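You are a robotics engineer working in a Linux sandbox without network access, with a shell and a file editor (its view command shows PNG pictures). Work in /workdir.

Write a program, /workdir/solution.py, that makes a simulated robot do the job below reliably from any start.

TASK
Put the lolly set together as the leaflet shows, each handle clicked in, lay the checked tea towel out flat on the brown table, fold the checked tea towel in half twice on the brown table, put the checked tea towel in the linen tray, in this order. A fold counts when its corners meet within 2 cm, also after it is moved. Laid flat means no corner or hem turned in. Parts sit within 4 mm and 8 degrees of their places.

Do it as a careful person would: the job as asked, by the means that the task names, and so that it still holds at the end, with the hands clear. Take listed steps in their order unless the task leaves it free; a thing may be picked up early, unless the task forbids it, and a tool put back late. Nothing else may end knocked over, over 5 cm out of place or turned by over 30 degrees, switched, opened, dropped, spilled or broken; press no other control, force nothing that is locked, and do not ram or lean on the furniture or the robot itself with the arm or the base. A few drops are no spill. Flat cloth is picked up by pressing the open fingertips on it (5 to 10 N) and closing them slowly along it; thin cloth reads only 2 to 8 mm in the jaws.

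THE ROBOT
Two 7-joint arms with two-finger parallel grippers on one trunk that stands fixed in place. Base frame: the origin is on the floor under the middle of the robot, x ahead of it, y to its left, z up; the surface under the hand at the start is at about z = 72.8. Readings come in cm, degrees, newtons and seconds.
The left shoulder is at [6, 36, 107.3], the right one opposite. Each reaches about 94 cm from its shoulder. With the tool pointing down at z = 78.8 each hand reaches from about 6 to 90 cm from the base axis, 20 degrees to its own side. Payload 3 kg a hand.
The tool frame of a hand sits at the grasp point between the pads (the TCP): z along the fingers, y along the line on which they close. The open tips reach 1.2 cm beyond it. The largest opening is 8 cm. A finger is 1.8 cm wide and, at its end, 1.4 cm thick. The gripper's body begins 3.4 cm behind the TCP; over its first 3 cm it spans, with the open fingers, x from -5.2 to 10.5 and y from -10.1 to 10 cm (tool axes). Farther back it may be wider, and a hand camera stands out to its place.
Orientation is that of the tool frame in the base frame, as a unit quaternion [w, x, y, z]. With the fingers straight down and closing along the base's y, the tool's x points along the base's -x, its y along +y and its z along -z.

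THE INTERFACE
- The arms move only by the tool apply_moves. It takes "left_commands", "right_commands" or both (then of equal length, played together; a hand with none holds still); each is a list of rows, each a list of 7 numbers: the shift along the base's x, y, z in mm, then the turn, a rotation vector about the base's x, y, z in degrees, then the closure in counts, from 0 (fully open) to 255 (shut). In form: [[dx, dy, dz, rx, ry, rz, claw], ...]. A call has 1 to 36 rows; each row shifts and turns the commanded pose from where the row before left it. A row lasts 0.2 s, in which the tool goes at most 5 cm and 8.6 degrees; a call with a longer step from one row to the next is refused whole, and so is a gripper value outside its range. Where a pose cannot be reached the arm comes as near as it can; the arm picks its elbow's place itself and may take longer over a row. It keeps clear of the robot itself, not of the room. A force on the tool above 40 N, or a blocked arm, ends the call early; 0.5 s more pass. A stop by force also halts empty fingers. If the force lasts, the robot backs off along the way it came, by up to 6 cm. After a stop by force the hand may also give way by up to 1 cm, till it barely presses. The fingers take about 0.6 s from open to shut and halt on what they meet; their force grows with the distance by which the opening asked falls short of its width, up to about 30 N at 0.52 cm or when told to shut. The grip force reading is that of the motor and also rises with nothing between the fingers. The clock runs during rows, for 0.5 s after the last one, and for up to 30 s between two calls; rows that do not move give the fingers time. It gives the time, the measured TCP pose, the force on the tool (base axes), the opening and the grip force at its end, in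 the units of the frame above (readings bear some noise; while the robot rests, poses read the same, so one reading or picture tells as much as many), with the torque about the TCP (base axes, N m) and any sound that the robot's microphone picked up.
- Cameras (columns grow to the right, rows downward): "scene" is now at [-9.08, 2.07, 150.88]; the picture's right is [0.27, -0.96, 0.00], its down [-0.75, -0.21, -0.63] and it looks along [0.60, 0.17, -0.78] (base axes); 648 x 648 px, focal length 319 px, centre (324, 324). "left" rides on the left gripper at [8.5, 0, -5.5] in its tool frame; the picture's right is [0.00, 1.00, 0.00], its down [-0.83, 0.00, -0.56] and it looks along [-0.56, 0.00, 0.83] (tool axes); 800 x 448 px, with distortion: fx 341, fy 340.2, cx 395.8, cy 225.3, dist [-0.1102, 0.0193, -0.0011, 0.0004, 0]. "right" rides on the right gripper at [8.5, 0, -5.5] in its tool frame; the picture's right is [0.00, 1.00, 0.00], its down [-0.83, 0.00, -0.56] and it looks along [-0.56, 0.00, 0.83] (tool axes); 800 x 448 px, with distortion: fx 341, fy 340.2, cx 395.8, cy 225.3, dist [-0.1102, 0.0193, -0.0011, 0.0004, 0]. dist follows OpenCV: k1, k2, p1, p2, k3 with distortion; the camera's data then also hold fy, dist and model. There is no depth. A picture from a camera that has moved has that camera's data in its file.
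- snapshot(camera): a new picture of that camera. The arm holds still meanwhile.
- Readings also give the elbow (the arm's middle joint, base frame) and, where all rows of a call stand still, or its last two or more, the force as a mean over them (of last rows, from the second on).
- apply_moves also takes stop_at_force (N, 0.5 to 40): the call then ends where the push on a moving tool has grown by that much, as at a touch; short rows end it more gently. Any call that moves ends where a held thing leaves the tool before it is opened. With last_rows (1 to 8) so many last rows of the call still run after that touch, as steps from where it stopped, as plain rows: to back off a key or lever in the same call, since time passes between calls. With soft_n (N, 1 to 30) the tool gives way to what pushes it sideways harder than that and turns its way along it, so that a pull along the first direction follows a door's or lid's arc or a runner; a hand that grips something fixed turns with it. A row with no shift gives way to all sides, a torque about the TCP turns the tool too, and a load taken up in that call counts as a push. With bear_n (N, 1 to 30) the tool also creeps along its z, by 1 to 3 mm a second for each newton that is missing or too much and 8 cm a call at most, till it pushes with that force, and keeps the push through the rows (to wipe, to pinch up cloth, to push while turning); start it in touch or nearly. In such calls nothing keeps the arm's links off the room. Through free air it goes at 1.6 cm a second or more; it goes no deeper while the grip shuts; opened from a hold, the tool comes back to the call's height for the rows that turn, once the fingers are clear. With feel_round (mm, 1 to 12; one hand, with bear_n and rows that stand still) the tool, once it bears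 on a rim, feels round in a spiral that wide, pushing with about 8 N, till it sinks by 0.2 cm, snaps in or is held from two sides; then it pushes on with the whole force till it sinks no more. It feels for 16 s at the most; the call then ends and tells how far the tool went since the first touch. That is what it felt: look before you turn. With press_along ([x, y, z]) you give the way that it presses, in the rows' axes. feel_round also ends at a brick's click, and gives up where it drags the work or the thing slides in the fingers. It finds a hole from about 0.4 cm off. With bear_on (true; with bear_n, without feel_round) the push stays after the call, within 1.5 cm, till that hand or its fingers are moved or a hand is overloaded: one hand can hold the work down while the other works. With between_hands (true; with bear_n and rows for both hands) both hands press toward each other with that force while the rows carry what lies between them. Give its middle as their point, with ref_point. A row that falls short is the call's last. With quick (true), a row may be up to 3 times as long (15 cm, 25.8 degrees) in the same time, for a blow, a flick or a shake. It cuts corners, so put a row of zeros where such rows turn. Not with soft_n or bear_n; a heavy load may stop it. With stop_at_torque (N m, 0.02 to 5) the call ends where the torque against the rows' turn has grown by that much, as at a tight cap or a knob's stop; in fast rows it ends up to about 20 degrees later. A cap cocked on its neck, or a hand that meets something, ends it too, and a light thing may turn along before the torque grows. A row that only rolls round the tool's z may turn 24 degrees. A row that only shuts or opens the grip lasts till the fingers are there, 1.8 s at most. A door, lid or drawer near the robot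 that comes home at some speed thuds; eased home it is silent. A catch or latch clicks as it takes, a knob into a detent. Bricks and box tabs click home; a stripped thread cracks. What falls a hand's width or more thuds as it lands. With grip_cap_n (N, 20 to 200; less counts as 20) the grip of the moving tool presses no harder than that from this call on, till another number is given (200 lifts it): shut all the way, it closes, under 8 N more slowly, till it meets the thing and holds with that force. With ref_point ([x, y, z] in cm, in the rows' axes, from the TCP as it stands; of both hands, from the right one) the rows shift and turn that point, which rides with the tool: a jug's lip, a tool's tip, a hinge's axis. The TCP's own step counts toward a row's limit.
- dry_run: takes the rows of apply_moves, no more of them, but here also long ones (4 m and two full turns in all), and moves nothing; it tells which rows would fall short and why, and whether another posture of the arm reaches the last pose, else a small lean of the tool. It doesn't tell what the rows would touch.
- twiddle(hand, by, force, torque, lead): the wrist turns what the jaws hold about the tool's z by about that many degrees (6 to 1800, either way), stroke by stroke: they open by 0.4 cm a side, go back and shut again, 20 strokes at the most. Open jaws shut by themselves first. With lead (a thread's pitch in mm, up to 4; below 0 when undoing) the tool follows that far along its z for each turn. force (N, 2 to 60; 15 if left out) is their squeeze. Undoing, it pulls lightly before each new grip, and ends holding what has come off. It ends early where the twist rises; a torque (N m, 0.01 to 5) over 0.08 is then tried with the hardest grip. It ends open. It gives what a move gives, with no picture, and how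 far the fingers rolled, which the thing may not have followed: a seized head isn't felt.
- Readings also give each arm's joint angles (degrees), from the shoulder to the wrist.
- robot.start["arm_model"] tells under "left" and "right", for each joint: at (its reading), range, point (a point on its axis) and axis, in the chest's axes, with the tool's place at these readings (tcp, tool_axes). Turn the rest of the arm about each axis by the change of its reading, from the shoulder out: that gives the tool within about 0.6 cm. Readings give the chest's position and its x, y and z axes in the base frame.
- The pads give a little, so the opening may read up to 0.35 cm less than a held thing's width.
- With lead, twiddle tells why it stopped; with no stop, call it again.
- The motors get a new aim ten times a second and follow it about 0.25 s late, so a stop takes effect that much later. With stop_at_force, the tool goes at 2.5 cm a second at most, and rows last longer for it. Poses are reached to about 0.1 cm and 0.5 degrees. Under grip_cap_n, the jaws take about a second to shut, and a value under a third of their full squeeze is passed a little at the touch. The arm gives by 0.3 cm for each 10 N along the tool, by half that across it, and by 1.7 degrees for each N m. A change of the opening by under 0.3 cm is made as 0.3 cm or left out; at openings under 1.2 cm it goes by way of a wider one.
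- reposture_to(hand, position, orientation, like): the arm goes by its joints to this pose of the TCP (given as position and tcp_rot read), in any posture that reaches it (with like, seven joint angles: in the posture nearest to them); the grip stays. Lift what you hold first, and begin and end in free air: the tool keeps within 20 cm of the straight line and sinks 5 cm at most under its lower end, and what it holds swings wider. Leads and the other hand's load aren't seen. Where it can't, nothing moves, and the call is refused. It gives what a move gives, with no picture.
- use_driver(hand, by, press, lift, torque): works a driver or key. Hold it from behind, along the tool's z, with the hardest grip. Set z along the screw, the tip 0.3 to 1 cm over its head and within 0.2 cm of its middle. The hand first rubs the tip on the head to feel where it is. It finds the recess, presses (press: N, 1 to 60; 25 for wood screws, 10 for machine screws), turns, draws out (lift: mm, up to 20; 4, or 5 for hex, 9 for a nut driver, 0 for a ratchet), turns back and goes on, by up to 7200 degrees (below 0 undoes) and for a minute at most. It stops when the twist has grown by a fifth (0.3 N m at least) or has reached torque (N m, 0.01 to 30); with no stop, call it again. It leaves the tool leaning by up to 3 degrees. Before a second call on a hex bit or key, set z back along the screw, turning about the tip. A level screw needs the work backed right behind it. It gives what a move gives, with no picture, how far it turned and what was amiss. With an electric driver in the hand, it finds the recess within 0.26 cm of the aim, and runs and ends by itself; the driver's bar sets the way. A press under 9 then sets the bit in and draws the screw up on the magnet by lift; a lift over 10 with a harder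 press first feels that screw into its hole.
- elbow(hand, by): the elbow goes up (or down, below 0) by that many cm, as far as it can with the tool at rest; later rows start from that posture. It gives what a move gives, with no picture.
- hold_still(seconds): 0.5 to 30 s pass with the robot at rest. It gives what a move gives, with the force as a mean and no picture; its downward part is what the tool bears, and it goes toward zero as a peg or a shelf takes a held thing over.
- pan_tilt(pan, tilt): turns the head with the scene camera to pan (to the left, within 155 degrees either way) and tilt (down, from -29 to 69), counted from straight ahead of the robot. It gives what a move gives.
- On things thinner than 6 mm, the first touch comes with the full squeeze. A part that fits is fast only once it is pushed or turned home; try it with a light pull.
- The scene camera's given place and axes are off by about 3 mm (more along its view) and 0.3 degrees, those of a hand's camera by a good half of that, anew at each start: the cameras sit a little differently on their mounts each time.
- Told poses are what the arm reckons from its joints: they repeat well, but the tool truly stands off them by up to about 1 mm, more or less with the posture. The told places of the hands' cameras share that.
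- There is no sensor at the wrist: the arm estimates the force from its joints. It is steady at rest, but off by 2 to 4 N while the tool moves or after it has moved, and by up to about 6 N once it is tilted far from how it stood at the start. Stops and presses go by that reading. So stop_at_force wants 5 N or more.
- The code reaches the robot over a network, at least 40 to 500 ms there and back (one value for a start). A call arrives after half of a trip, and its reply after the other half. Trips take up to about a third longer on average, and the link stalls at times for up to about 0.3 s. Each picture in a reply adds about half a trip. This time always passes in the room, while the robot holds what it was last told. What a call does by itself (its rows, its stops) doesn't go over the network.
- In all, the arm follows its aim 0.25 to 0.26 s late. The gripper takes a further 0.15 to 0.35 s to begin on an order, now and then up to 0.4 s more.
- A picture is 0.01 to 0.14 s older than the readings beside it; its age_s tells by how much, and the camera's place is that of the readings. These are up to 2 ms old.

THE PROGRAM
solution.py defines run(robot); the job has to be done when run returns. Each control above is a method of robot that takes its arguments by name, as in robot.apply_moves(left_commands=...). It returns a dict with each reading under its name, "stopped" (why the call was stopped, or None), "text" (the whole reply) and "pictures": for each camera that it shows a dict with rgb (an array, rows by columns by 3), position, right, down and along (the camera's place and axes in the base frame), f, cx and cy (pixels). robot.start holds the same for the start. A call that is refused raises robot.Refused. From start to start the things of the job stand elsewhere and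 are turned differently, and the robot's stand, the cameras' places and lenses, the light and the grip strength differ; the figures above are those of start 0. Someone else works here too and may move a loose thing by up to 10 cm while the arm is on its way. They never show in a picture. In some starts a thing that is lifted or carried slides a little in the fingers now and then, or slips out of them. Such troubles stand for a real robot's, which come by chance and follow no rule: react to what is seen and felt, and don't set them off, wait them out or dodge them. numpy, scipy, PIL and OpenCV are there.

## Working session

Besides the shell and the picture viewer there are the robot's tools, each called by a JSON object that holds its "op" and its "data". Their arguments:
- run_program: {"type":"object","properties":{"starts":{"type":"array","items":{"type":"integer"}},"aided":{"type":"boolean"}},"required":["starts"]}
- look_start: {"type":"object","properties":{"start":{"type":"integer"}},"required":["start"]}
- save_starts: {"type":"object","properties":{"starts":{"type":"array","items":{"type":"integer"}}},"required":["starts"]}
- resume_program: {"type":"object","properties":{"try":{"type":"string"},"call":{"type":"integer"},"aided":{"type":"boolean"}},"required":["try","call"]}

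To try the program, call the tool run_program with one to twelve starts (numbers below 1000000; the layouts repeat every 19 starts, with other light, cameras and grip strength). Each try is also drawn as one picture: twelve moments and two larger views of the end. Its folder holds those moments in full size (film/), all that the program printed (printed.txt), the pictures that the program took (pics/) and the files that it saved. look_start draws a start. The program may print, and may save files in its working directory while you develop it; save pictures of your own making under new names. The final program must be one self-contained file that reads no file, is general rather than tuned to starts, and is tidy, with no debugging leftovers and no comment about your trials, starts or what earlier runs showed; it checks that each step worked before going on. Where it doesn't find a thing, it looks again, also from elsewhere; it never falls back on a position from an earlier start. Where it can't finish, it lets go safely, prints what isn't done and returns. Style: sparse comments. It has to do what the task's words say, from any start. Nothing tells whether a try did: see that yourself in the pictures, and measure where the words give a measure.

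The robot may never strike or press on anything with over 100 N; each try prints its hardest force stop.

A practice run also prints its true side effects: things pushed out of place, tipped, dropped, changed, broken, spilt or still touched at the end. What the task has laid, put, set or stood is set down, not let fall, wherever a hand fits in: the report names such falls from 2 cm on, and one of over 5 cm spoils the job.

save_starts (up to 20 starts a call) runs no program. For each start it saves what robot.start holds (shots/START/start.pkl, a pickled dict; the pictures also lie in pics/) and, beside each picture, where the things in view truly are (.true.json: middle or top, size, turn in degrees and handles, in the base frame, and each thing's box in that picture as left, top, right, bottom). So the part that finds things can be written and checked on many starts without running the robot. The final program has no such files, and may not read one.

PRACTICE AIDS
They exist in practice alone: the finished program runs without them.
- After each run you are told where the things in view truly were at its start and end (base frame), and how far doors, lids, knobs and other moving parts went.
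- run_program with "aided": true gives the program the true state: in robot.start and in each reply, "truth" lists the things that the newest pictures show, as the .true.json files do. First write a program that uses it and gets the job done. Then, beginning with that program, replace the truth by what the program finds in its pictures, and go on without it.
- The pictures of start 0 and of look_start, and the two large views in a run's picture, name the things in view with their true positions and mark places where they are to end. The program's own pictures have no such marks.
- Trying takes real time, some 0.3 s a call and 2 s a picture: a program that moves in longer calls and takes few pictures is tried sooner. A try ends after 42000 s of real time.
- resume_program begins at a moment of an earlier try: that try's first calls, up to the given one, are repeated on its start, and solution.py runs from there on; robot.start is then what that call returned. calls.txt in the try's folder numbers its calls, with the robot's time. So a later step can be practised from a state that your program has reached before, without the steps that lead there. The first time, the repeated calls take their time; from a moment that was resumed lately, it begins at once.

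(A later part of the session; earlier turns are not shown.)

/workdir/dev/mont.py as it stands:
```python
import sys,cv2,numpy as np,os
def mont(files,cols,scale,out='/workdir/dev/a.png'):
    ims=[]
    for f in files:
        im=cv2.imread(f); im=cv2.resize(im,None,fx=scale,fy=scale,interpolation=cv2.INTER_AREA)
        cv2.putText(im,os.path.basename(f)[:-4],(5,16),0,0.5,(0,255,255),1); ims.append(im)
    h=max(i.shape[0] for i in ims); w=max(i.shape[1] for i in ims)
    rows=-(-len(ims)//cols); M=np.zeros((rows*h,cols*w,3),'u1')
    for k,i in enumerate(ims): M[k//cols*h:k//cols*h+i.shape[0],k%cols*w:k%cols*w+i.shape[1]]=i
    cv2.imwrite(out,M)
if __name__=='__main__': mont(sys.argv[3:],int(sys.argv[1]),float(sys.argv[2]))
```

```bash
mkdir -p /workdir/src && cd /workdir && cat > src/00_core.py <<'EOF'
"""Assembles the lolly set, then spreads the tea towel, folds it twice and lays it in the tray.

Lengths are in cm and angles in degrees; poses are 4x4 matrices in the base frame.
"""
import itertools

import cv2
import numpy as np
from scipy import ndimage, optimize
from scipy.spatial.transform import Rotation

HANDS = ("left", "right")
OTHER = {"left": "right", "right": "left"}
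SIDE = {"left": 1.0, "right": -1.0}
X, Y, Z = np.eye(3)
OPEN = 8.0
TIP = 1.2


class Failure(Exception):
    """A step did not work."""


# ---------------------------------------------------------------- geometry

def unit(v):
    v = np.asarray(v, float)
    return v / np.maximum(np.linalg.norm(v, axis=-1, keepdims=True), 1e-12)


def norm(v):
    return np.linalg.norm(v, axis=-1)


def heading(degrees):
    return np.array([np.cos(np.radians(degrees)), np.sin(np.radians(degrees)), 0.0])


def bearing(v):
    return float(np.degrees(np.arctan2(v[1], v[0])))


def wrap(degrees, period=360.0):
    return (degrees + period / 2) % period - period / 2


def angle_between(a, b):
    return float(np.degrees(np.arccos(np.clip(unit(a) @ unit(b), -1, 1))))


def at_height(p, z):
    return np.array([p[0], p[1], z], float)


def rot(axis, degrees):
    return cv2.Rodrigues(unit(axis) * np.radians(degrees))[0]


def rotvec(R):
    return Rotation.from_matrix(R).as_rotvec(degrees=True)


def frame(p=(0, 0, 0), R=None):
    T = np.eye(4)
    T[:3, 3] = p
    if R is not None:
        T[:3, :3] = R
    return T


def inverse(T):
    return frame(-T[:3, :3].T @ T[:3, 3], T[:3, :3].T)


def apply(T, points):
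    return np.asarray(points, float) @ T[:3, :3].T + T[:3, 3]


def shifted(T, by):
    return frame(T[:3, 3] + by, T[:3, :3])


def backed(T, by):
    return shifted(T, -by * T[:3, 2])


def twist(v):
    """Small motion from three shifts and a rotation vector."""
    return frame(v[:3], cv2.Rodrigues(np.radians(np.asarray(v[3:6], float)))[0])


def aim(p, along, x_side):
    """Frame at p whose z points along `along`, with its x toward `x_side`."""
    z = unit(along)
    y = unit(np.cross(z, x_side))
    return frame(p, np.column_stack([np.cross(y, z), y, z]))


def down(p, yaw=0.0, lean=0.0):
    """Tool pointing down with its camera at the back of `yaw`; `lean` swings the tips forward."""
    ahead = heading(yaw)
    c, s = np.cos(np.radians(lean)), np.sin(np.radians(lean))
    return aim(p, s * ahead - c * Z, -c * ahead - s * Z)


def gap(A, B):
    return float(norm(A[:3, 3] - B[:3, 3])), float(norm(rotvec(A[:3, :3] @ B[:3, :3].T)))


def blend(A, B, share):
    turn = rotvec(B[:3, :3] @ A[:3, :3].T) * share
    return frame(A[:3, 3] + share * (B[:3, 3] - A[:3, 3]), cv2.Rodrigues(np.radians(turn))[0] @ A[:3, :3])


# ---------------------------------------------------------------- pictures

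class Picture:
    def __init__(self, data, camera, tool=None, opening=OPEN):
        self.rgb = np.ascontiguousarray(data["rgb"])
        self.camera, self.tool, self.opening = camera, tool, opening
        self.told = aim(data["position"], data["along"], data["right"])
        self.pose = self.told
        self.focal = np.array([data["f"], data.get("fy", data["f"])], float)
        self.centre = np.array([data["cx"], data["cy"]], float) - 0.5
        self.dist = np.array(data.get("dist", np.zeros(5)), float)
        self.height, self.width = self.rgb.shape[:2]
        self.cache = {}

    @property
    def eye(self):
        return self.pose[:3, 3]

    def _distort(self, n):
        k1, k2, p1, p2, _ = self.dist
        x, y = n[..., 0], n[..., 1]
        r2 = np.minimum(x * x + y * y, 4.0)
        gain = 1 + k1 * r2 + k2 * r2 * r2
        return np.stack([x * gain + 2 * p1 * x * y + p2 * (r2 + 2 * x * x),
                         y * gain + p1 * (r2 + 2 * y * y) + 2 * p2 * x * y], -1)

    def depth(self, points):
        return (np.asarray(points, float) - self.eye) @ self.pose[:3, 2]

    def project(self, points):
        local = (np.asarray(points, float) - self.eye) @ self.pose[:3, :3]
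        flat = np.clip(local[..., :2] / np.maximum(local[..., 2:], 1e-3), -12, 12)
        return self._distort(flat) * self.focal + self.centre

    def rays(self, pixels):
        seen = (np.asarray(pixels, float) - self.centre) / self.focal
        n = seen.copy()
        for _ in range(12 if self.dist.any() else 0):
            n += seen - self._distort(n)
        return unit(np.concatenate([n, np.ones_like(n[..., :1])], -1) @ self.pose[:3, :3].T)

    def on_plane(self, pixels, point, normal=Z):
        rays = self.rays(pixels)
        return self.eye + rays * (((point - self.eye) @ normal) / (rays @ normal))[..., None]

    def on_level(self, pixels, z):
        return self.on_plane(pixels, z * Z)

    def inside(self, pixels, margin=0):
        u, v = pixels[..., 0], pixels[..., 1]
        return (u >= margin) & (v >= margin) & (u <= self.width - 1 - margin) & (v <= self.height - 1 - margin)


def sample(image, pixels, mode=cv2.INTER_LINEAR):
    pixels = np.asarray(pixels, np.float32)
    grid = pixels if pixels.ndim == 3 else pixels.reshape(1, -1, 2)
    return cv2.remap(image, grid, None, mode).reshape(pixels.shape[:-1] + image.shape[2:])


def triangulate(eyes, rays):
    """The point nearest to all rays, and its greatest distance from one."""
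    across = [np.eye(3) - np.outer(r, r) for r in rays]
    point = np.linalg.lstsq(sum(across), sum(a @ e for a, e in zip(across, eyes)), rcond=None)[0]
    return point, max(norm(a @ (point - e)) for a, e in zip(across, eyes))


# ---------------------------------------------------------------- arms

class Arm:
    """Kinematics of one arm, for choosing poses and postures that it reaches with ease."""

    def __init__(self, start, hand):
        model = start["arm_model"][hand]
        chest = frame(start["chest position"], np.array(start["chest axes"]).T)
        self.zero = np.array(model["at"], float)
        self.low, self.high = np.array(model["range"], float).T
        self.points = apply(chest, model["point"])
        self.axes = unit(np.array(model["axis"]) @ chest[:3, :3].T)
        self.tool = read_pose(start, hand)
        self.shoulder = self.points[0]
        self.rest = self.zero * [0, 0, 0, 1, 0, 1, 0]
        self.skews = np.array([np.cross(np.eye(3), a) for a in self.axes])

    def forward(self, joints):
        turns = np.radians(np.atleast_2d(joints) - self.zero)
        R, p = np.tile(np.eye(3), (len(turns), 1, 1)), np.zeros((len(turns), 3))
        points, axes = [], []
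        for turn, point, axis, K in zip(turns.T[..., None, None], self.points, self.axes, self.skews):
            points.append(R @ point + p)
            axes.append(R @ axis)
            R = R @ (np.eye(3) + np.sin(turn) * K + (1 - np.cos(turn)) * (K @ K))
            p = points[-1] - R @ point
        return R @ self.tool[:3, 3] + p, R @ self.tool[:3, :3], np.stack(points, 1), np.stack(axes, 1)

    def solve(self, poses, seed=None, rounds=40):
        """Joint angles for each pose and their distance from the limits (below 0: out of reach)."""
        poses = np.asarray(poses).reshape(-1, 4, 4)
        if seed is None:
            q = np.tile(self.rest, (len(poses), 1))
            out = poses[:, :3, 3] - self.shoulder
            q[:, 0] = np.degrees(np.arctan2(out[:, 1], out[:, 0])) * np.sign(self.axes[0, 2])
            _, R, _, axes = self.forward(q)
            quat = Rotation.from_matrix(poses[:, :3, :3] @ R.transpose(0, 2, 1)).as_quat()
            roll = 2 * np.degrees(np.arctan2((quat[:, :3] * axes[:, 6]).sum(1), quat[:, 3]))
            middle = (self.low[6] + self.high[6]) / 2
            q[:, 6] = middle + wrap(roll - middle)
        else:
            q = np.broadcast_to(seed, (len(poses), 7)).astype(float)
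        for k in range(rounds + 1):
            p, R, points, axes = self.forward(q)
            turn = Rotation.from_matrix(poses[:, :3, :3] @ R.transpose(0, 2, 1)).as_rotvec()
            error = np.hstack([(poses[:, :3, 3] - p) / 40, turn])
            if k == rounds:
                break
            J = np.concatenate([np.cross(axes, p[:, None] - points) / 40, axes], 2).transpose(0, 2, 1)
            ease = (self.rest - q) * [0, 0, 0.3, 0, 0.03, 0, 0]
            ease += 0.5 * (np.maximum(self.low + 25 - q, 0) - np.maximum(q - self.high + 25, 0))
            ease = np.radians(ease)[..., None] * (k < rounds - 6)
            step = ease + J.transpose(0, 2, 1) @ np.linalg.solve(
                J @ J.transpose(0, 2, 1) + 0.002 * np.eye(6), error[..., None] - J @ ease)
            step = np.degrees(step[..., 0])
            q = np.clip(q + step / np.maximum(np.abs(step).max(1, keepdims=True) / 20, 1), self.low, self.high)
        slack = np.minimum(q - self.low, self.high - q)
        slack[:, 3] = np.minimum(slack[:, 3], q[:, 3] - 30)
        return q, np.where(norm(error) < 0.004, slack.min(1), -1.0 - 100 * norm(error))


def read_pose(reply, hand):
    w, x, y, z = reply[hand + "_tcp_rot"]
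    return frame(reply[hand + "_position"], Rotation.from_quat([x, y, z, w]).as_matrix())


EOF
cat > src/05_rig.py <<'EOF'
class Rig:
    """The robot, driven by absolute poses."""

    def __init__(self, robot):
        self.robot = robot
        self.state = robot.start
        self.arms = {h: Arm(robot.start, h) for h in HANDS}
        self.asked = {h: OPEN for h in HANDS}
        self.mounts = {c: np.eye(4) for c in HANDS + ("scene",)}

    def pose(self, hand):
        return read_pose(self.state, hand)

    def place(self, hand):
        return np.array(self.state[hand + "_position"], float)

    def opening(self, hand):
        return float(self.state[hand + "_gripper_width"])

    def force(self, hand):
        return np.array(self.state[hand + "_wrist_force"], float)

    def joints(self, hand):
        return np.array(self.state[hand + "_joint angles"], float)

    def look(self, camera):
        data = self.robot.snapshot(camera=camera)["pictures"][camera]
        if camera == "scene":
            picture = Picture(data, camera)
        else:
            picture = Picture(data, camera, self.pose(camera), self.opening(camera))
        picture.pose = picture.told @ self.mounts[camera]
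        return picture

    def row(self, hand, shift=(0, 0, 0), turn=(0, 0, 0)):
        claw = float(np.clip(255 * (1 - self.asked[hand] / OPEN), 0, 255))
        return [*(10.0 * float(s) for s in shift), *map(float, turn), claw]

    def send(self, rows, **options):
        self.state = self.robot.apply_moves(**{h + "_commands": r for h, r in rows.items()}, **options)
        return self.state["stopped"]

    def play(self, tracks, **options):
        """Runs through one pose a row for each hand; returns why it stopped early, or None."""
        count = len(next(iter(tracks.values())))
        for first in range(0, count, 36):
            rows = {}
            for hand, track in tracks.items():
                now, rows[hand] = self.pose(hand), []
                for goal in track[first:first + 36]:
                    shift, turn = goal[:3, 3] - now[:3, 3], rotvec(goal[:3, :3] @ now[:3, :3].T)
                    share = 1 / max(1, norm(shift) / 4.95, norm(turn) / 8.55)
                    rows[hand].append(self.row(hand, shift * share, turn * share))
                    now = blend(now, goal, share)
            stopped = self.send(rows, **options)
            if stopped:
                return stopped
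        return None

    def move_both(self, goals, speed=4.0, turn=8.0, settle=0, **options):
        """Straight moves through each hand's list of poses, in step with each other."""
        ways = {h: [self.pose(h)] + (g if isinstance(g, list) else [g]) for h, g in goals.items()}
        tracks = {h: [] for h in ways}
        for leg in range(len(next(iter(ways.values()))) - 1):
            spans = np.array([gap(way[leg], way[leg + 1]) for way in ways.values()])
            count = max(1, int(np.ceil((spans / [speed, turn]).max())))
            for hand, way in ways.items():
                tracks[hand] += [blend(way[leg], way[leg + 1], (k + 1) / count) for k in range(count)]
        return self.play({h: t + t[-1:] * settle for h, t in tracks.items()}, **options)

    def move(self, hand, goal, **options):
        return self.move_both({hand: goal}, **options)

    def grip(self, hands, width, wait=1, **options):
        hands = [hands] if isinstance(hands, str) else hands
        for hand in hands:
            self.asked[hand] = width
        self.send({h: [self.row(h)] * (1 + wait) for h in hands}, **options)
        return self.opening(hands[0])

    def rest(self, seconds=0.5):
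        self.state = self.robot.hold_still(seconds=seconds)

    def reposture(self, hand, goal, joints=None):
        if joints is None:
            joints = self.arms[hand].solve(goal)[0][0]
        x, y, z, w = Rotation.from_matrix(goal[:3, :3]).as_quat().tolist()
        self.state = self.robot.reposture_to(hand=hand, position=goal[:3, 3].tolist(),
                                             orientation=[w, x, y, z], like=joints.tolist())

    def turn_head(self, point):
        eye = self.robot.start["pictures"]["scene"]["position"]
        line = np.asarray(point) - eye
        tilt = np.degrees(np.arctan2(-line[2], norm(line[:2])))
        self.state = self.robot.pan_tilt(pan=bearing(line), tilt=float(np.clip(tilt, -25, 65)))


EOF
cat > dev/build.sh <<'EOF'
#!/bin/bash
# usage: build.sh [extra dev files]
cd /workdir && cat src/*.py "$@" > solution.py && python3 -c "import ast;ast.parse(open('solution.py').read())" && cat src/*.py > dev/lib.py && wc -l solution.py
EOF
chmod +x dev/build.sh
cat > dev/x1.py <<'EOF'
def run(robot):
    np.set_printoptions(precision=2,suppress=True,linewidth=200)
    rig=Rig(robot)
    def extra():
        print('   |',' | '.join(l for l in rig.state['text'].split('\n') if not l.startswith(('left_','right_','chest','head'))))
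    g=down([50,-30,100]); rig.move('right',g); print('moved',rig.place('right'))
    rig.rest(); print('rest',rig.place('right')); extra()
    rig.rest(); print('rest',rig.place('right'))
    for k in range(3):
        rig.grip('right',8-k*2.0); print('zero',rig.place('right'),rig.opening('right')); extra()
    rig.move('right',down([40,-20,105]),settle=1); print('moved',rig.place('right'))
    rig.grip('right',2.0,wait=0); print('zero',rig.place('right'),rig.opening('right')); extra()
    P=np.array([45,-5,103.])
    for yaw,name in [(90,'cam away'),(0,'body toward')]:
      for up in (-1,1):
        rig.reposture('right',down(P,yaw)); print('rep',rig.place('right'),rig.joints('right'),rig.arms['right'].solve(down(P,yaw))); extra()
        L=aim(P+[0,15,-2.5],-Y,up*Z)
        print(rig.arms['left'].solve(L))
        try:
            rig.reposture('left',L); print('rep',rig.place('left'),rig.joints('left')); extra()
        except robot.Refused as e: print('refused',e); continue
        r=robot.dry_run(left_commands=[[0,-5,0,0,0,0,0]]*34); print(name,up,r['text'][:700], list(r))
        rig.look('left'); rig.look('right'); rig.look('scene')
EOF
dev/build.sh dev/x1.py; cd dev; python3 -c "
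from lib import *
import pickle,time
np.set_printoptions(precision=1,suppress=True,linewidth=200)
d=pickle.load(open('../shots/5/start.pkl','rb'))
for h in HANDS:
  a=Arm(d,h); print(a.forward([-2.2, 5.6, 0.9, 133.3, -11.6, 17.1, 18.2])[0])
  t=time.time()
  print(np.column_stack(a.solve([down([50,30*SIDE[h],76],y) for y in range(-180,180,30)])),time.time()-t)
a=Arm(d,'left')
for yaw in (-90,-70,-50):
  print(np.column_stack(a.solve([aim([45,-5,100],heading(yaw),Z)@frame(R=rot(Z,r)) for r in range(-180,180,45)])))
"
```

```text
366 solution.py
[[65.2 36.9 99.1]]
[[   7.7   23.8    0.   145.4    0.    10.7 -172.3   28.6]
 [   7.8   23.8   -0.   145.5   -0.    10.7 -142.2   28.5]
 [   7.8   23.8   -0.   145.5   -0.1   10.7 -112.2   28.5]
 [   7.8   23.8   -0.   145.4   -0.1   10.7  -82.1   28.6]
 [   7.8   23.8   -0.   145.4   -0.1   10.8  -52.1   28.6]
 [   7.8   23.8   -0.   145.4   -0.1   10.8  -22.1   28.6]
 [   7.8   23.9   -0.   145.3   -0.1   10.8    7.8   28.7]
 [   7.8   23.9    0.   145.3    0.    10.8   37.7   28.7]
 [   7.7   23.9    0.   145.3    0.1   10.8   67.6   28.7]
 [  10.1   23.9   -1.6  145.3    3.7   10.8   94.9   24.1]
 [  29.5   25.5  -15.9  143.8   30.8   13.4  104.9   14.1]
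 [  -4.4   24.3    8.6  144.9  -17.8   11.5 -189.1   19.9]] 0.011983633041381836
[[ 65.2 -36.9  99.1]]
[[   7.8   23.8    0.   145.4    0.2   10.8 -172.4   28.6]
 [  -4.4   24.3    8.7  144.9  -17.7   11.6 -189.1   19.9]
 [  29.6   25.4  -16.   143.9   30.8   13.4  104.9   14.1]
 [  10.2   23.8   -1.7  145.4    3.7   10.9   95.    24. ]
 [   7.8   23.8   -0.   145.4   -0.    10.8   67.7   28.6]
 [   7.8   23.8   -0.   145.4   -0.1   10.8   37.8   28.6]
 [   7.8   23.8   -0.   145.4   -0.1   10.8    7.8   28.6]
 [   7.8   23.8   -0.   145.4   -0.1   10.8  -22.1   28.6]
 [   7.8   23.8   -0.   145.4   -0.1   10.8  -52.2   28.6]
 [   7.8   23.8   -0.   145.4   -0.    10.7  -82.2   28.6]
 [   7.8   23.8    0.   145.4    0.    10.7 -112.3   28.6]
 [   7.8   23.8    0.   145.4    0.1   10.7 -142.3   28.6]] 0.01105952262878418
[[  29.4   10.6    0.7  139.   116.5   75.2 -153.2   35. ]
 [  30.9   10.6   -0.7  139.   116.7   75.4 -198.1   10.9]
 [  43.5   10.9  -13.6  139.2  117.7   77.3 -209.   -59.1]
 [  52.6   11.4  -22.8  139.3  118.5   78.7 -209.  -136.3]
 [  67.1   10.4  -36.3  139.9  119.4   74.7 -209.  -211.4]
 [  29.4   10.7    0.7  138.9  116.5   75.3  -18.2   35.1]
 [  29.4   10.7    0.7  138.9  116.5   75.2  -63.2   35.1]
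 [  29.4   10.6    0.7  139.   116.5   75.2 -108.2   35. ]]
[[  37.1    5.4    0.2  145.5  143.6   65.8 -163.3   20.4]
 [  39.6    5.4   -2.3  145.5  143.7   66.  -208.1    0.9]
 [  54.     5.6  -16.7  145.6  144.1   66.7 -209.   -76.3]
 [  58.9    5.7  -21.5  145.6  144.1   66.6 -209.  -154.1]
 [  56.4    6.3  -21.4  144.2  135.7   68.2 -209.  -226.1]
 [  37.     5.5    0.2  145.5  143.5   65.9  -28.2   20.5]
 [  37.     5.4    0.2  145.5  143.5   65.8  -73.2   20.5]
 [  37.1    5.4    0.1  145.5  143.6   65.8 -118.2   20.4]]
[[  41.2   20.6    0.9  163.3   -7.7  -33.    -0.8 -122.4]
 [  41.2   20.6    0.9  163.4   -7.6  -33.   -45.8 -122.6]
 [  41.2   20.6    0.9  163.4   -7.6  -33.   -90.9 -122.8]
 [  41.1   20.6    0.9  163.4   -7.7  -33.  -135.9 -122.9]
 [  41.    20.6    0.9  163.4   -7.8  -33.  -180.9 -122.8]
 [  -2.6   31.    43.2  161.8  -11.7  -33.   113.6 -115.9]
 [  40.6   20.6    1.3  163.3   -7.9  -33.    89.  -122.4]
 [  41.1   20.6    0.9  163.3   -7.8  -33.    44.1 -122.4]]
```

{"op": "run_program", "data": {"starts": [5]}}

```text
start 5: the program ran to its end; ended at 39 s after 32 calls; force stops 0; side effects: none; picture: runs/004_start5/film.png
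truly, at the start (base frame, cm): lolly stand middle [60.4, -19.5, 74.7], turned 81.0 degrees; filling funnel middle [35.9, -26.0, 75.3], turned -92.0 degrees; lolly mould middle [47.7, -21.2, 76.2], turned -92.0 degrees; lolly mould middle [43.5, -29.9, 76.2], turned -131.0 degrees; lolly mould middle [38.1, -48.9, 76.2], turned -92.0 degrees; lolly handle middle [42.8, -33.3, 74.2], turned -168.0 degrees; lolly handle middle [67.0, -39.0, 74.2], turned 25.0 degrees; lolly handle middle [59.2, -55.9, 74.2], turned 117.0 degrees; checked tea towel middle [52.1, 3.1, 74.8], its own corners [[42.5, 1.3, 72.7], [48.6, -10.2, 73.3], [64.3, 8.8, 72.7], [51.7, 16.6, 72.9]], 25% lying open; brown table top [66.9, -2.7, 72.6], turned -101.0 degrees; tray top [69.3, 44.1, 73.2], turned -117.0 degrees; drying block middle [56.3, -39.9, 74.1], turned -101.0 degrees; linen tray middle [69.3, 44.1, 74.4], turned -117.0 degrees; lolly set leaflet middle [83.8, -39.8, 85.9], turned -99.0 degrees
truly, at the end (base frame, cm): lolly stand middle [60.4, -19.5, 74.7], turned 81.0 degrees; filling funnel middle [35.9, -26.0, 75.3], turned -92.0 degrees; lolly mould middle [47.7, -21.2, 76.2], turned -92.0 degrees; lolly mould middle [43.5, -29.9, 76.2], turned -131.0 degrees; lolly mould middle [38.1, -48.9, 76.2], turned -92.0 degrees; lolly handle middle [42.8, -33.3, 74.2], turned -168.0 degrees; lolly handle middle [67.0, -39.0, 74.2], turned 25.0 degrees; lolly handle middle [59.2, -55.9, 74.2], turned 117.0 degrees; checked tea towel middle [52.1, 3.1, 74.8], its own corners [[42.5, 1.3, 72.7], [48.6, -10.2, 73.3], [64.3, 8.8, 72.7], [51.7, 16.6, 72.9]], 25% lying open; brown table top [66.9, -2.7, 72.6], turned -101.0 degrees; tray top [69.3, 44.1, 73.2], turned -117.0 degrees
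moved [ 50.02 -29.98 100.03]
rest [ 50.02 -30.02 100.03]
   | clock: 2.3
rest [ 50.02 -30.02 100.03]
zero [ 50.02 -30.02 100.03] 7.99
   | clock: 4.4 | right joints allow a turn about the tool's z of: [120.0, -220.0]
zero [ 50.02 -30.02 100.03] 5.99
   | clock: 5.8 | right joints allow a turn about the tool's z of: [120.0, -220.0]
zero [ 50.02 -30.02 100.03] 4.0
   | clock: 7.1 | right joints allow a turn about the tool's z of: [120.0, -220.0]
moved [ 39.98 -20.   104.98]
zero [ 39.96 -19.98 104.98] 2.0
   | clock: 9.9 | right joints allow a turn about the tool's z of: [140.0, -280.0]
rep [ 45.02  -4.94 103.03] [ 34.1  -5.6   4.4 131.5   0.5  54.  -51.9] (array([[ 38.51,  -5.65,   0.  , 131.59,  -0.04,  54.03, -51.52]]), array([42.41]))
   | clock: 12.4
(array([[   8.73,    3.21,   -0.07,  148.85,   97.66,   85.93, -152.36]]), array([25.15]))
rep [ 45.01   9.98 100.46] [   2.6    3.4    6.   148.8   97.6   85.7 -152.5]
   | clock: 17.1
cam away -1 every row is in reach ['stopped', 'text', 'every row is in reach', 'pictures']
rep [ 45.02  -4.99 103.02] [ 34.   -5.7   4.4 131.6   0.5  54.  -51.8] (array([[ 38.51,  -5.65,   0.  , 131.59,  -0.04,  54.03, -51.52]]), array([42.41]))
   | clock: 18.5
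(array([[  8.69,   3.36,  -0.06, 148.76,  97.64,  86.03,  27.59]]), array([25.24]))
rep [ 45.01   9.99 100.48] [  2.1   3.4   6.5 148.8  97.5  85.6  27.5]
   | clock: 23.5
cam away 1 every row is in reach ['stopped', 'text', 'every row is in reach', 'pictures']
rep [ 45.    -4.99 103.03] [ 36.6  -5.7   1.9 131.7   0.   53.9  38.4] (array([[ 38.48,  -5.66,   0.  , 131.58,  -0.03,  54.11,  38.45]]), array([42.42]))
   | clock: 26.9
(array([[   8.73,    3.21,   -0.07,  148.85,   97.66,   85.93, -152.36]]), array([25.15]))
rep [ 45.05  10.01 100.48] [   2.6    3.6    6.   148.5   97.2   86.  -152.4]
   | clock: 31.9
body toward -1 every row is in reach ['stopped', 'text', 'every row is in reach', 'pictures']
rep [ 44.99  -4.99 103.03] [ 36.6  -5.7   1.9 131.7   0.   53.9  38.3] (array([[ 38.48,  -5.66,   0.  , 131.58,  -0.03,  54.11,  38.45]]), array([42.42]))
   | clock: 33.3
(array([[  8.69,   3.36,  -0.06, 148.76,  97.64,  86.03,  27.59]]), array([25.24]))
rep [ 44.98   9.98 100.51] [  2.1   3.2   6.6 148.7  97.3  85.5  27.6]
   | clock: 38.3
body toward 1 every row is in reach ['stopped', 'text', 'every row is in reach', 'pictures']
```

```bash
cd /workdir && ls runs/004_start5/pics/*.png | tr '\n' ' '; python3 dev/mont.py 2 0.9 $(ls runs/004_start5/pics/*t.png | grep -v 000_ | sed -n '1p;2p;4p;5p')
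```

```text
runs/004_start5/pics/000_left.png runs/004_start5/pics/000_right.png runs/004_start5/pics/000_scene.png runs/004_start5/pics/014_left.png runs/004_start5/pics/015_right.png runs/004_start5/pics/017_scene.png runs/004_start5/pics/022_left.png runs/004_start5/pics/023_right.png runs/004_start5/pics/024_scene.png runs/004_start5/pics/029_left.png runs/004_start5/pics/030_right.png runs/004_start5/pics/031_scene.png runs/004_start5/pics/036_left.png runs/004_start5/pics/037_right.png runs/004_start5/pics/038_scene.png 
```

View /workdir/dev/a.png

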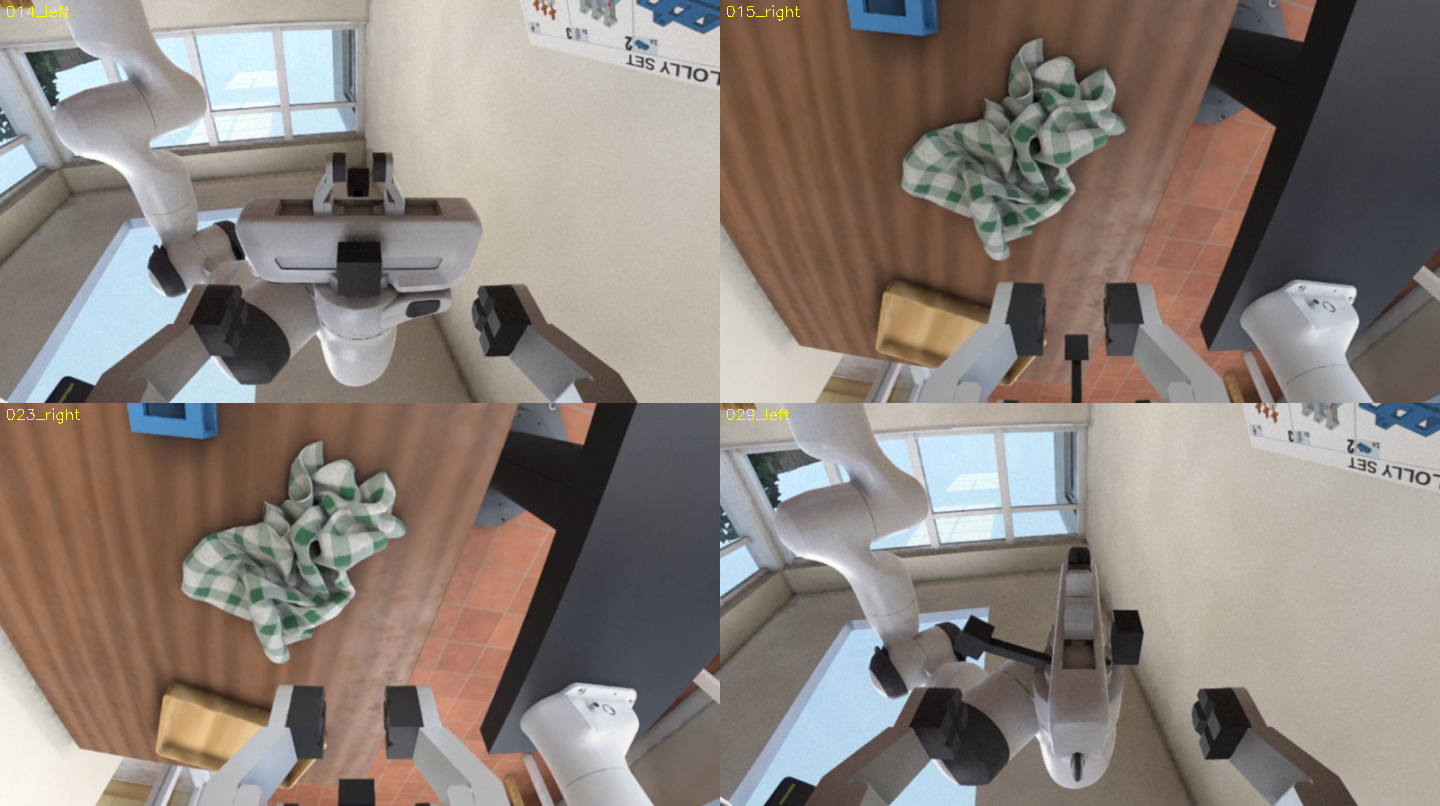

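```bash
cd /workdir && cat > dev/tools.py <<'EOF'
from lib import *
import json,glob,pickle,time,sys,os
np.set_printoptions(precision=2,suppress=True,linewidth=220)
def load(f):
    d=json.load(open(f[:-4]+'.json')); d['rgb']=cv2.imread(f)[...,::-1]
    cam=os.path.basename(f)[:-4].split('_')[1]
    p=Picture(d,cam)
    if cam!='scene':
        p.tool=p.told@inverse(aim([8.53,0,-5.56],[-.561,0,.828],[0,1,0]))
    return p
class View:
    def __init__(s,pic,box=None,k=1):
        s.pic=pic; s.k=k; x,y,w,h=box or (0,0,pic.width,pic.height); s.o=np.array([x,y])
        M=np.array([[k,0,(-x+.5)*k-.5],[0,k,(-y+.5)*k-.5]],float)
        s.im=cv2.warpAffine(pic.rgb[...,::-1].copy(),M,(int(w*k),int(h*k)),flags=cv2.INTER_CUBIC)
    def px(s,uv): return (np.asarray(uv)-s.o+.5)*s.k-.5
    def line(s,a,b,c=(0,255,0)):
        P=np.linspace(a,b,8)
        if (s.pic.depth(P)<1).any(): return
        cv2.polylines(s.im,[(s.px(s.pic.project(P))*16).astype('i4')],False,c,1,cv2.LINE_AA,4)
    def dots(s,uv,c=(0,255,0),r=1):
        for p in s.px(np.reshape(uv,(-1,2))): cv2.circle(s.im,tuple(int(v) for v in np.round(p)),r,c,-1)
    def box(s,T,lo,hi,c=(0,255,0)):
        C=np.array(list(itertools.product(*zip(lo,hi))),float)
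        for i in range(8):
            for j in (1,2,4):
                if not i&j: s.line(apply(T,C[i]),apply(T,C[i|j]),c)
def around(pic,P,w,h,k):
    u,v=pic.project(P); return View(pic,(int(u-w/2),int(v-h/2),w,h),k)
def tile(ims,cols,out='/workdir/dev/a.png'):
    h=max(i.shape[0] for i in ims); w=max(i.shape[1] for i in ims)
    rows=-(-len(ims)//cols); M=np.zeros((rows*h,cols*w,3),'u1')
    for k,i in enumerate(ims): M[k//cols*h:k//cols*h+i.shape[0],k%cols*w:k%cols*w+i.shape[1]]=i if i.ndim==3 else i[...,None]
    cv2.imwrite(out,M)
EOF
cd dev; python3 -c "
from tools import *
P='../runs/004_start5/pics/'
ims=[]
B=[((-1.9,-10,-6.5),(1.9,10,-3.4)),((-3.1,-10.3,-10),(3.1,10.3,-6.5)),((-5.2,-2,-6.7),(-2.7,2,-3.4)),((7.7,-1.2,-8.1),(10.7,1.2,-4.8)),((-4.5,-4.5,-17),(4.5,4.5,-10)),((-.9,1,-.6),(.9,2.4,1.2)),((-1.05,1.3,-3.4),(1.05,3.6,-.6))]
for f,y in [('014_left',90),('029_left',0)]:
    p=load(P+f+'.png'); T=down([45,-4.97,103.03],y); v=around(p,apply(T,[0,0,-6]),320,260,2.3)
    for lo,hi in B: v.box(T,lo,hi)
    ims.append(v.im)
p=load(P+'015_right.png'); p.rgb=(255*(p.rgb/255.)**.55).astype('u1');v=View(p,(290,300,210,110),3.5); v.box(p.tool,*B[5]); ims.append(v.im)
p=load(P+'014_left.png'); p.rgb=(255*(p.rgb/255.)**.55).astype('u1');v=View(p,(490,300,210,110),3.5);  ims.append(v.im)
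tile(ims,2)
"
```

```text
(no output)
```

View /workdir/dev/a.png

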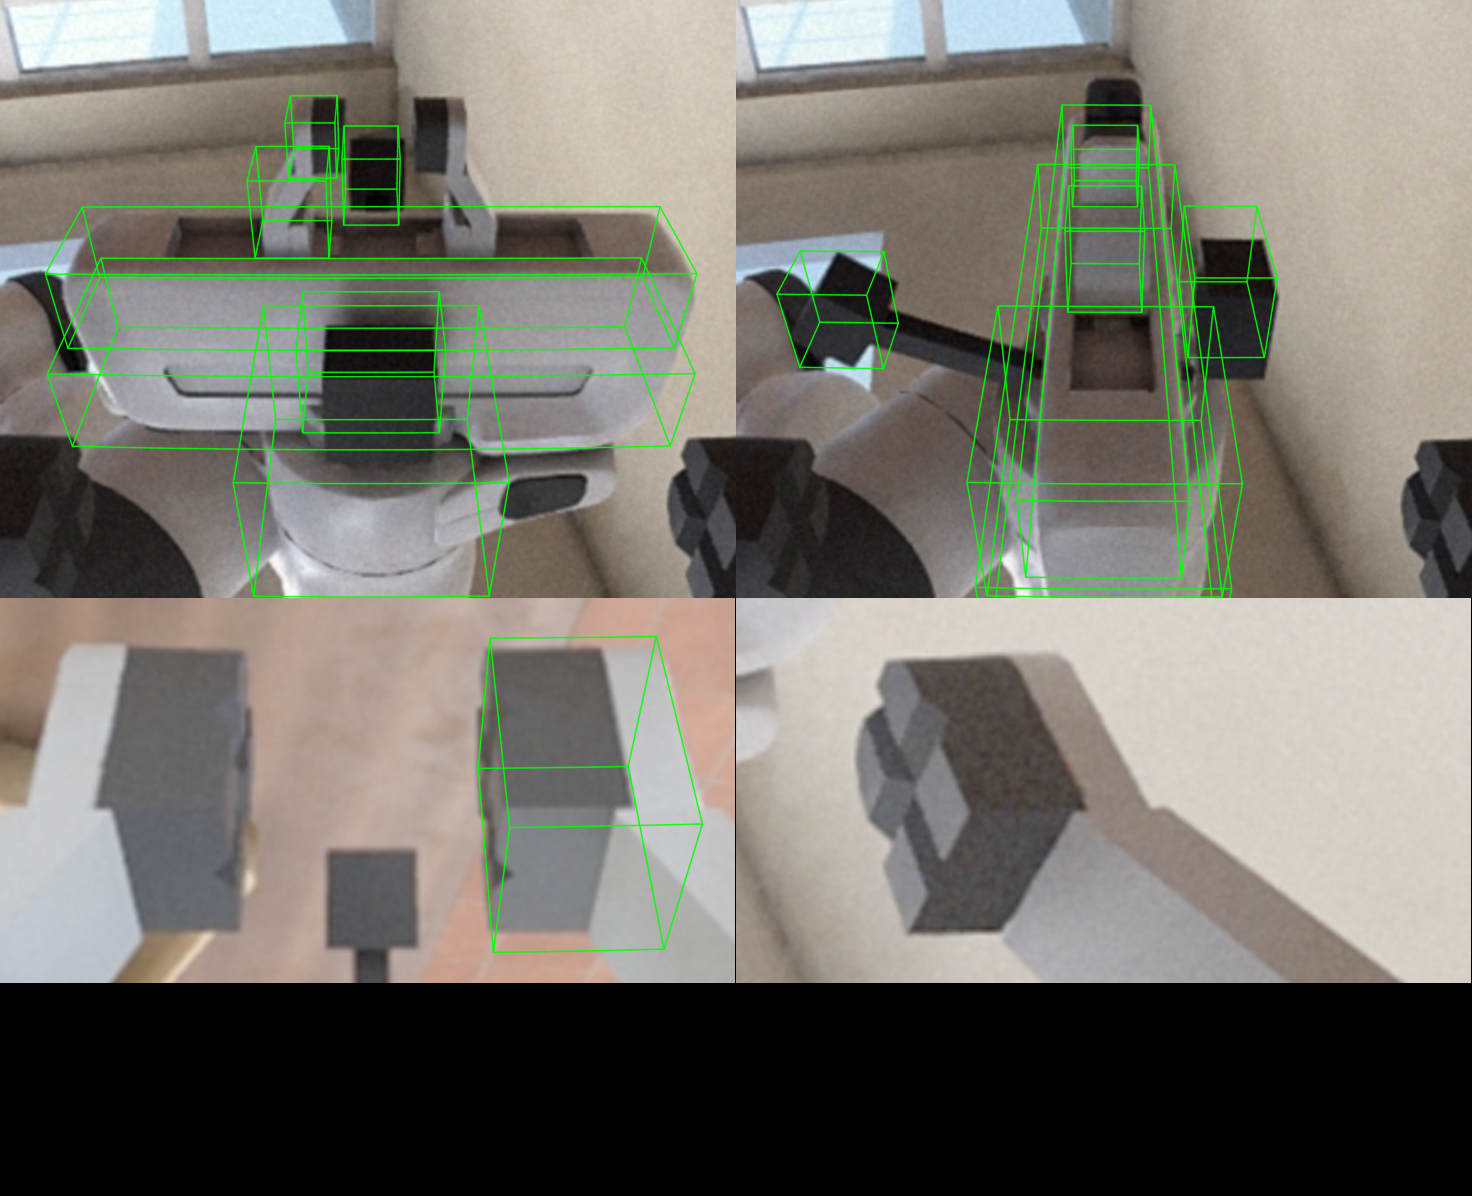

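```bash
cd /workdir && cat > dev/xt.py <<'EOF'
import time
np.set_printoptions(precision=2,suppress=True,linewidth=200)
def thing(rep,name):
    return [t for t in rep.get('truth',[]) if t['name']==name]
def towel(rig,cam='scene'):
    r=rig.robot.snapshot(camera=cam); t=thing(r,'checked tea towel')
    if t: print('   towel',t[0]['own_corners'],t[0]['lies_open'],t[0]['top_z']); return np.array(t[0]['own_corners'])
def note(rig,tag,h):
    print(tag,round(time.time()%1000),rig.place(h),rig.force(h),rig.opening(h),rig.state[h+'_finger_force'],'|',' | '.join(l for l in rig.state['text'].split('\n') if not l.startswith(('left_','right_','chest','head')) and 'joints allow' not in l))
def pinch0(rig,h,p,yaw,tz,w=3.5):
    rig.asked[h]=w
    rig.move(h,[down(at_height(p,tz+14),yaw),down(at_height(p,tz+2.5),yaw)]); note(rig,'above',h)
    rig.move(h,down(at_height(p,tz+0.7),yaw),speed=0.15,stop_at_force=6); note(rig,'touch',h)
    rows=[]
    for ww in np.linspace(w,0,8):
        rig.asked[h]=ww; rows.append(rig.row(h))
    rig.send({h:rows+rows[-1:]*2}); note(rig,'shut',h)
EOF
cat > dev/x2.py <<'EOF'
def run(robot):
    rig=Rig(robot)
    tz=thing(robot.start,'brown table')[0]['top'][2]
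    C=towel(rig)
    mid=C.mean(0)
    d=unit(at_height(mid-C[2],0))
    pinch0(rig,'left',C[2]+d*2,bearing(-d),tz)
    rig.look('left')
    rig.move('left',[down(at_height(C[2],tz+10),bearing(-d)),down([58,5,tz+62],0)],speed=3); note(rig,'lift','left'); print(rig.joints('left'))
    rig.turn_head([58,5,105])
    towel(rig); rig.rest(2); towel(rig); rig.rest(2); C=towel(rig)
    rig.look('left')
    for p,yaw in [([55,-28,100],80),([36,-18,100],50)]:
        g=aim(p,heading(yaw)-0.65*Z,-Z)
        print(rig.arms['right'].solve(g))
        try: rig.reposture('right',g)
        except robot.Refused as e: print(e)
        note(rig,'view','right')
        rig.look('right')
EOF
dev/build.sh dev/xt.py dev/x2.py
```

```text
379 solution.py
```

{"op": "run_program", "data": {"starts": [5], "aided": true}}

```text
start 5: the program ran to its end; ended at 28 s after 17 calls; force stops 0; side effects: du towel is still touched; picture: runs/005_start5/film.png
truly, at the start (base frame, cm): lolly stand middle [60.4, -19.5, 74.7], turned 81.0 degrees; filling funnel middle [35.9, -26.0, 75.3], turned -92.0 degrees; lolly mould middle [47.7, -21.2, 76.2], turned -92.0 degrees; lolly mould middle [43.5, -29.9, 76.2], turned -131.0 degrees; lolly mould middle [38.1, -48.9, 76.2], turned -92.0 degrees; lolly handle middle [42.8, -33.3, 74.2], turned -168.0 degrees; lolly handle middle [67.0, -39.0, 74.2], turned 25.0 degrees; lolly handle middle [59.2, -55.9, 74.2], turned 117.0 degrees; checked tea towel middle [52.1, 3.1, 74.8], its own corners [[42.5, 1.3, 72.7], [48.6, -10.2, 73.3], [64.3, 8.8, 72.7], [51.7, 16.6, 72.9]], 25% lying open; brown table top [66.9, -2.7, 72.6], turned -101.0 degrees; tray top [69.3, 44.1, 73.2], turned -117.0 degrees; drying block middle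 [56.3, -39.9, 74.1], turned -101.0 degrees; linen tray middle [69.3, 44.1, 74.4], turned -117.0 degrees; lolly set leaflet middle [83.8, -39.8, 85.9], turned -99.0 degrees
truly, at the end (base frame, cm): lolly stand middle [60.4, -19.5, 74.7], turned 81.0 degrees; filling funnel middle [35.9, -26.0, 75.3], turned -92.0 degrees; lolly mould middle [47.7, -21.2, 76.2], turned -92.0 degrees; lolly mould middle [43.5, -29.9, 76.2], turned -131.0 degrees; lolly mould middle [38.1, -48.9, 76.2], turned -92.0 degrees; lolly handle middle [42.8, -33.3, 74.2], turned -168.0 degrees; lolly handle middle [67.0, -39.0, 74.2], turned 25.0 degrees; lolly handle middle [59.2, -55.9, 74.2], turned 117.0 degrees; checked tea towel middle [56.4, 4.8, 109.0], its own corners [[50.7, 5.7, 81.6], [56.2, 7.1, 86.0], [64.5, 7.0, 127.9], [56.9, 7.2, 110.3]], 10% lying open; brown table top [66.9, -2.7, 72.6], turned -101.0 degrees; tray top [69.3, 44.1, 73.2], turned -117.0 degrees; drying block middle [56.3, -39.9, 74.1], turned -101.0 degrees
   towel [[42.5, 1.3, 72.7], [48.6, -10.2, 73.3], [64.3, 8.8, 72.7], [51.7, 16.6, 72.9]] 0.25 80.0
above 954 [62.4   8.06 75.08] [ 0.9 -1.7 -0.7] 3.48 0.0 | clock: 2.5
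touch 961 [62.45  8.06 74.05] [ 0.  -1.3 -0.4] 3.48 0.1 | clock: 5.2 | stopped in row 10 (left hand): the force on the tool changed by as much as was asked; the commanded pose now lies on the row's line, as far along as the tool got
shut 973 [62.41  8.13 74.09] [ 0.2 -1.2  0.1] 0.18 45.5 | clock: 9.8
lift 991 [ 58.     4.99 134.53] [ 1.  0. -2.] 0.18 45.6 | clock: 14.8
[ 24.   19.8  10.4  50.5  -3.9 109.7  32.5]
   towel [[50.7, 3.8, 81.6], [56.0, 7.2, 86.0], [64.7, 7.1, 128.0], [56.7, 7.3, 110.3]] 0.1 135.1
   towel [[50.7, 5.9, 81.7], [56.3, 7.1, 86.0], [64.5, 7.1, 127.9], [57.0, 7.2, 110.3]] 0.1 135.1
   towel [[50.7, 5.6, 81.6], [56.2, 7.0, 86.0], [64.5, 7.1, 128.0], [56.9, 7.2, 110.3]] 0.1 135.1
(array([[  -6.76,    0.05,   -0.07,  137.39,   68.26,   64.31, -131.55]]), array([36.61]))
view 19 [ 54.97 -27.99 100.01] [-0.9 -2.   2.7] 7.99 0.0 | clock: 25.6
(array([[ 79.61, -60.87, -50.34, 174.  ,  46.14, -29.75, -79.88]]), array([-38.77]))
view 26 [ 36. -18. 100.] [ 0.  -1.4  2.5] 7.99 0.1 | clock: 27.9
```

```bash
cd /workdir && ls runs/005_start5/pics/*.png | xargs -n1 basename| tr '\n' ' '; python3 dev/mont.py 3 0.75 $(ls runs/005_start5/pics/*.png | grep -v 000_ | sed -n '2p;5,9p')
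```

```text
000_left.png 000_right.png 000_scene.png 001_scene.png 006_left.png 010_scene.png 012_scene.png 014_scene.png 015_left.png 017_right.png 020_right.png 
```

View /workdir/dev/a.png

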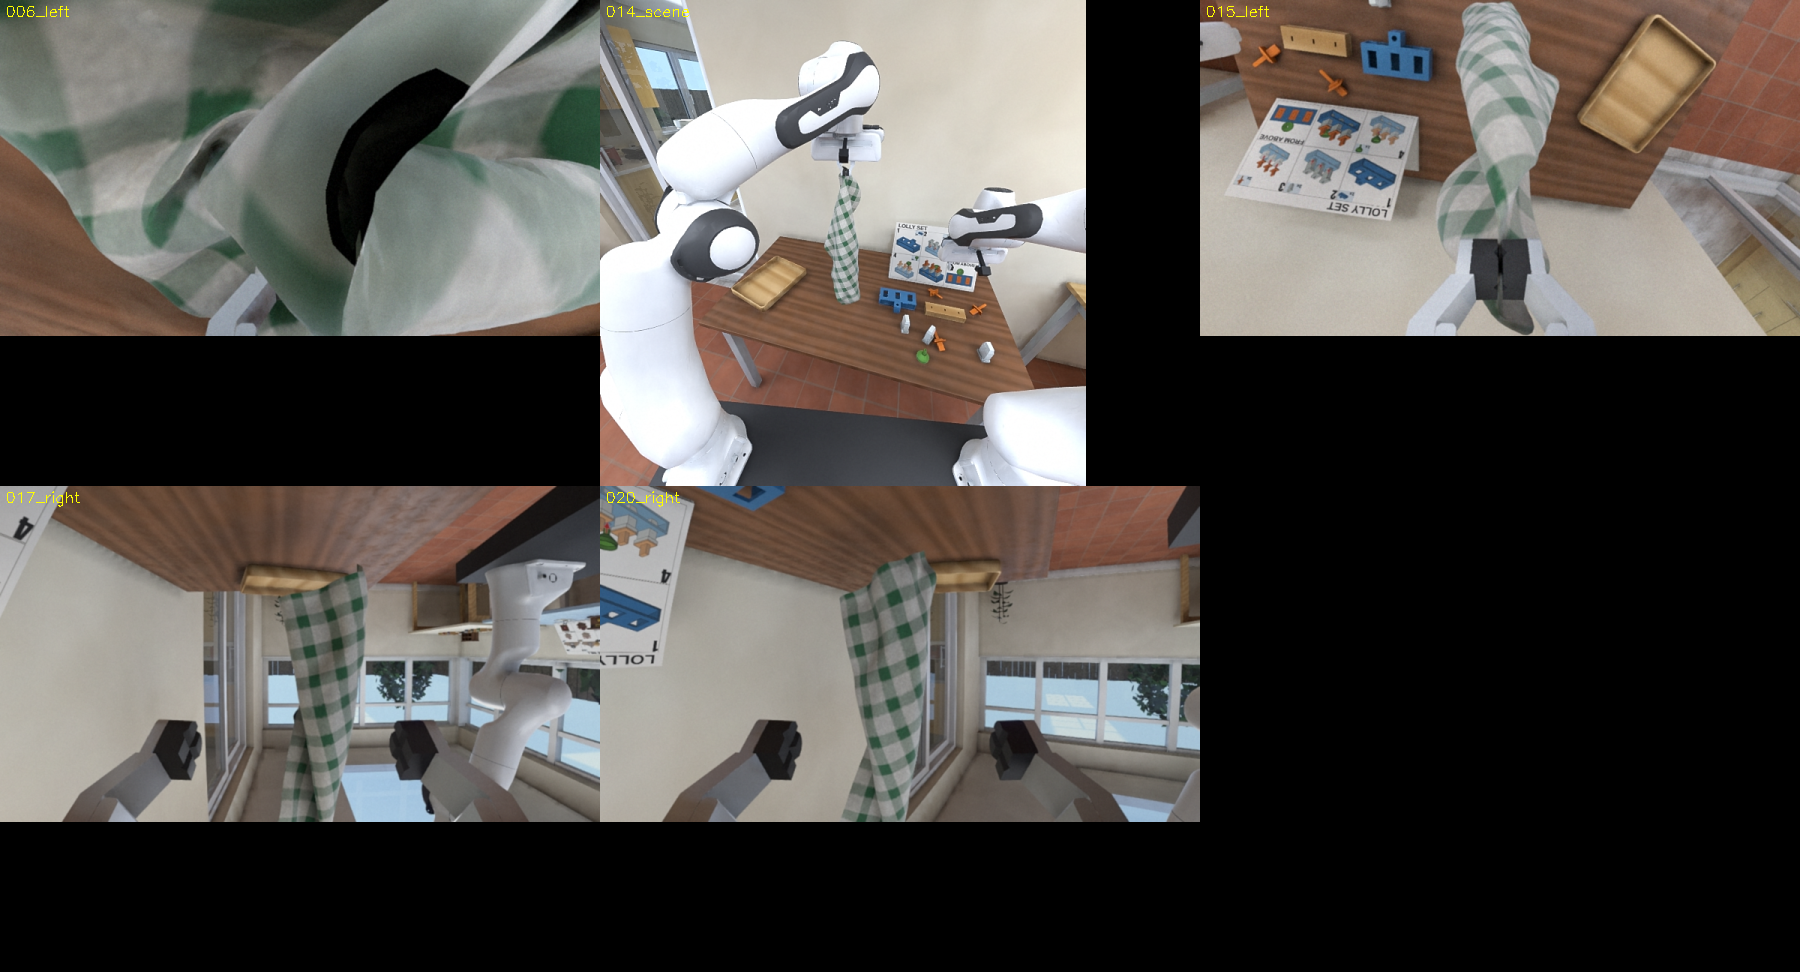

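```bash
cd /workdir && cat > dev/x2.py <<'EOF'
def run(robot):
    rig=Rig(robot)
    tz=thing(robot.start,'brown table')[0]['top'][2]
    C=towel(rig)
    mid=C.mean(0)
    S=np.array([56,14,tz])
    pinch0(rig,'left',np.array([52,24,0.]),0,tz)
    rig.turn_head([58,10,95])
    h='left'
    for k in range(2):
        o=OTHER[h]; s=SIDE[h]
        yaw=0 if k==0 else -s*60
        rig.move(h,[shifted(rig.pose(h),15*Z),down(S+[0,-s*12,62],yaw)],speed=3); note(rig,'lift',h); print(rig.joints(h))
        C=towel(rig); i=C[:,2].argmin(); L=rig.place(h)[2]-C[i,2]
        rig.move(h,[down(S+[0,-s*10,L+1],yaw),down(S+[0,s*22,L-20],yaw)],speed=2)
        C=towel(rig)
        rig.move(o,down(at_height(C[i],tz+16),s*90)); rig.look(o)
        pinch0(rig,o,C[i]+[0,s*2,0],s*90,tz,5)
        rig.look(o)
        if k==0:
            rig.move_both({o:down(S+[0,-s*10,30],s*60),h:down(S+[0,s*22,20],yaw)},speed=3)
            rig.grip(h,8); rig.move(h,down(S+[0,s*32,30],-s*60))
    d=27
    rig.move_both({'left':[shifted(rig.pose('left'),10*Z),down(S+[12,d,38],-90,30)],'right':[rig.pose('right'),down(S+[12,-d,38],90,30)]},speed=3)
    note(rig,'stretch','left'); towel(rig); rig.look('left')
    rig.move_both({'left':[down(S+[18,d,30],-90,30),down(S+[-12,d,8],-90,30)],'right':[down(S+[18,-d,30],90,30),down(S+[-12,-d,8],90,30)]},speed=2)
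    towel(rig)
EOF
dev/build.sh dev/xt.py dev/x2.py
```

```text
387 solution.py
```

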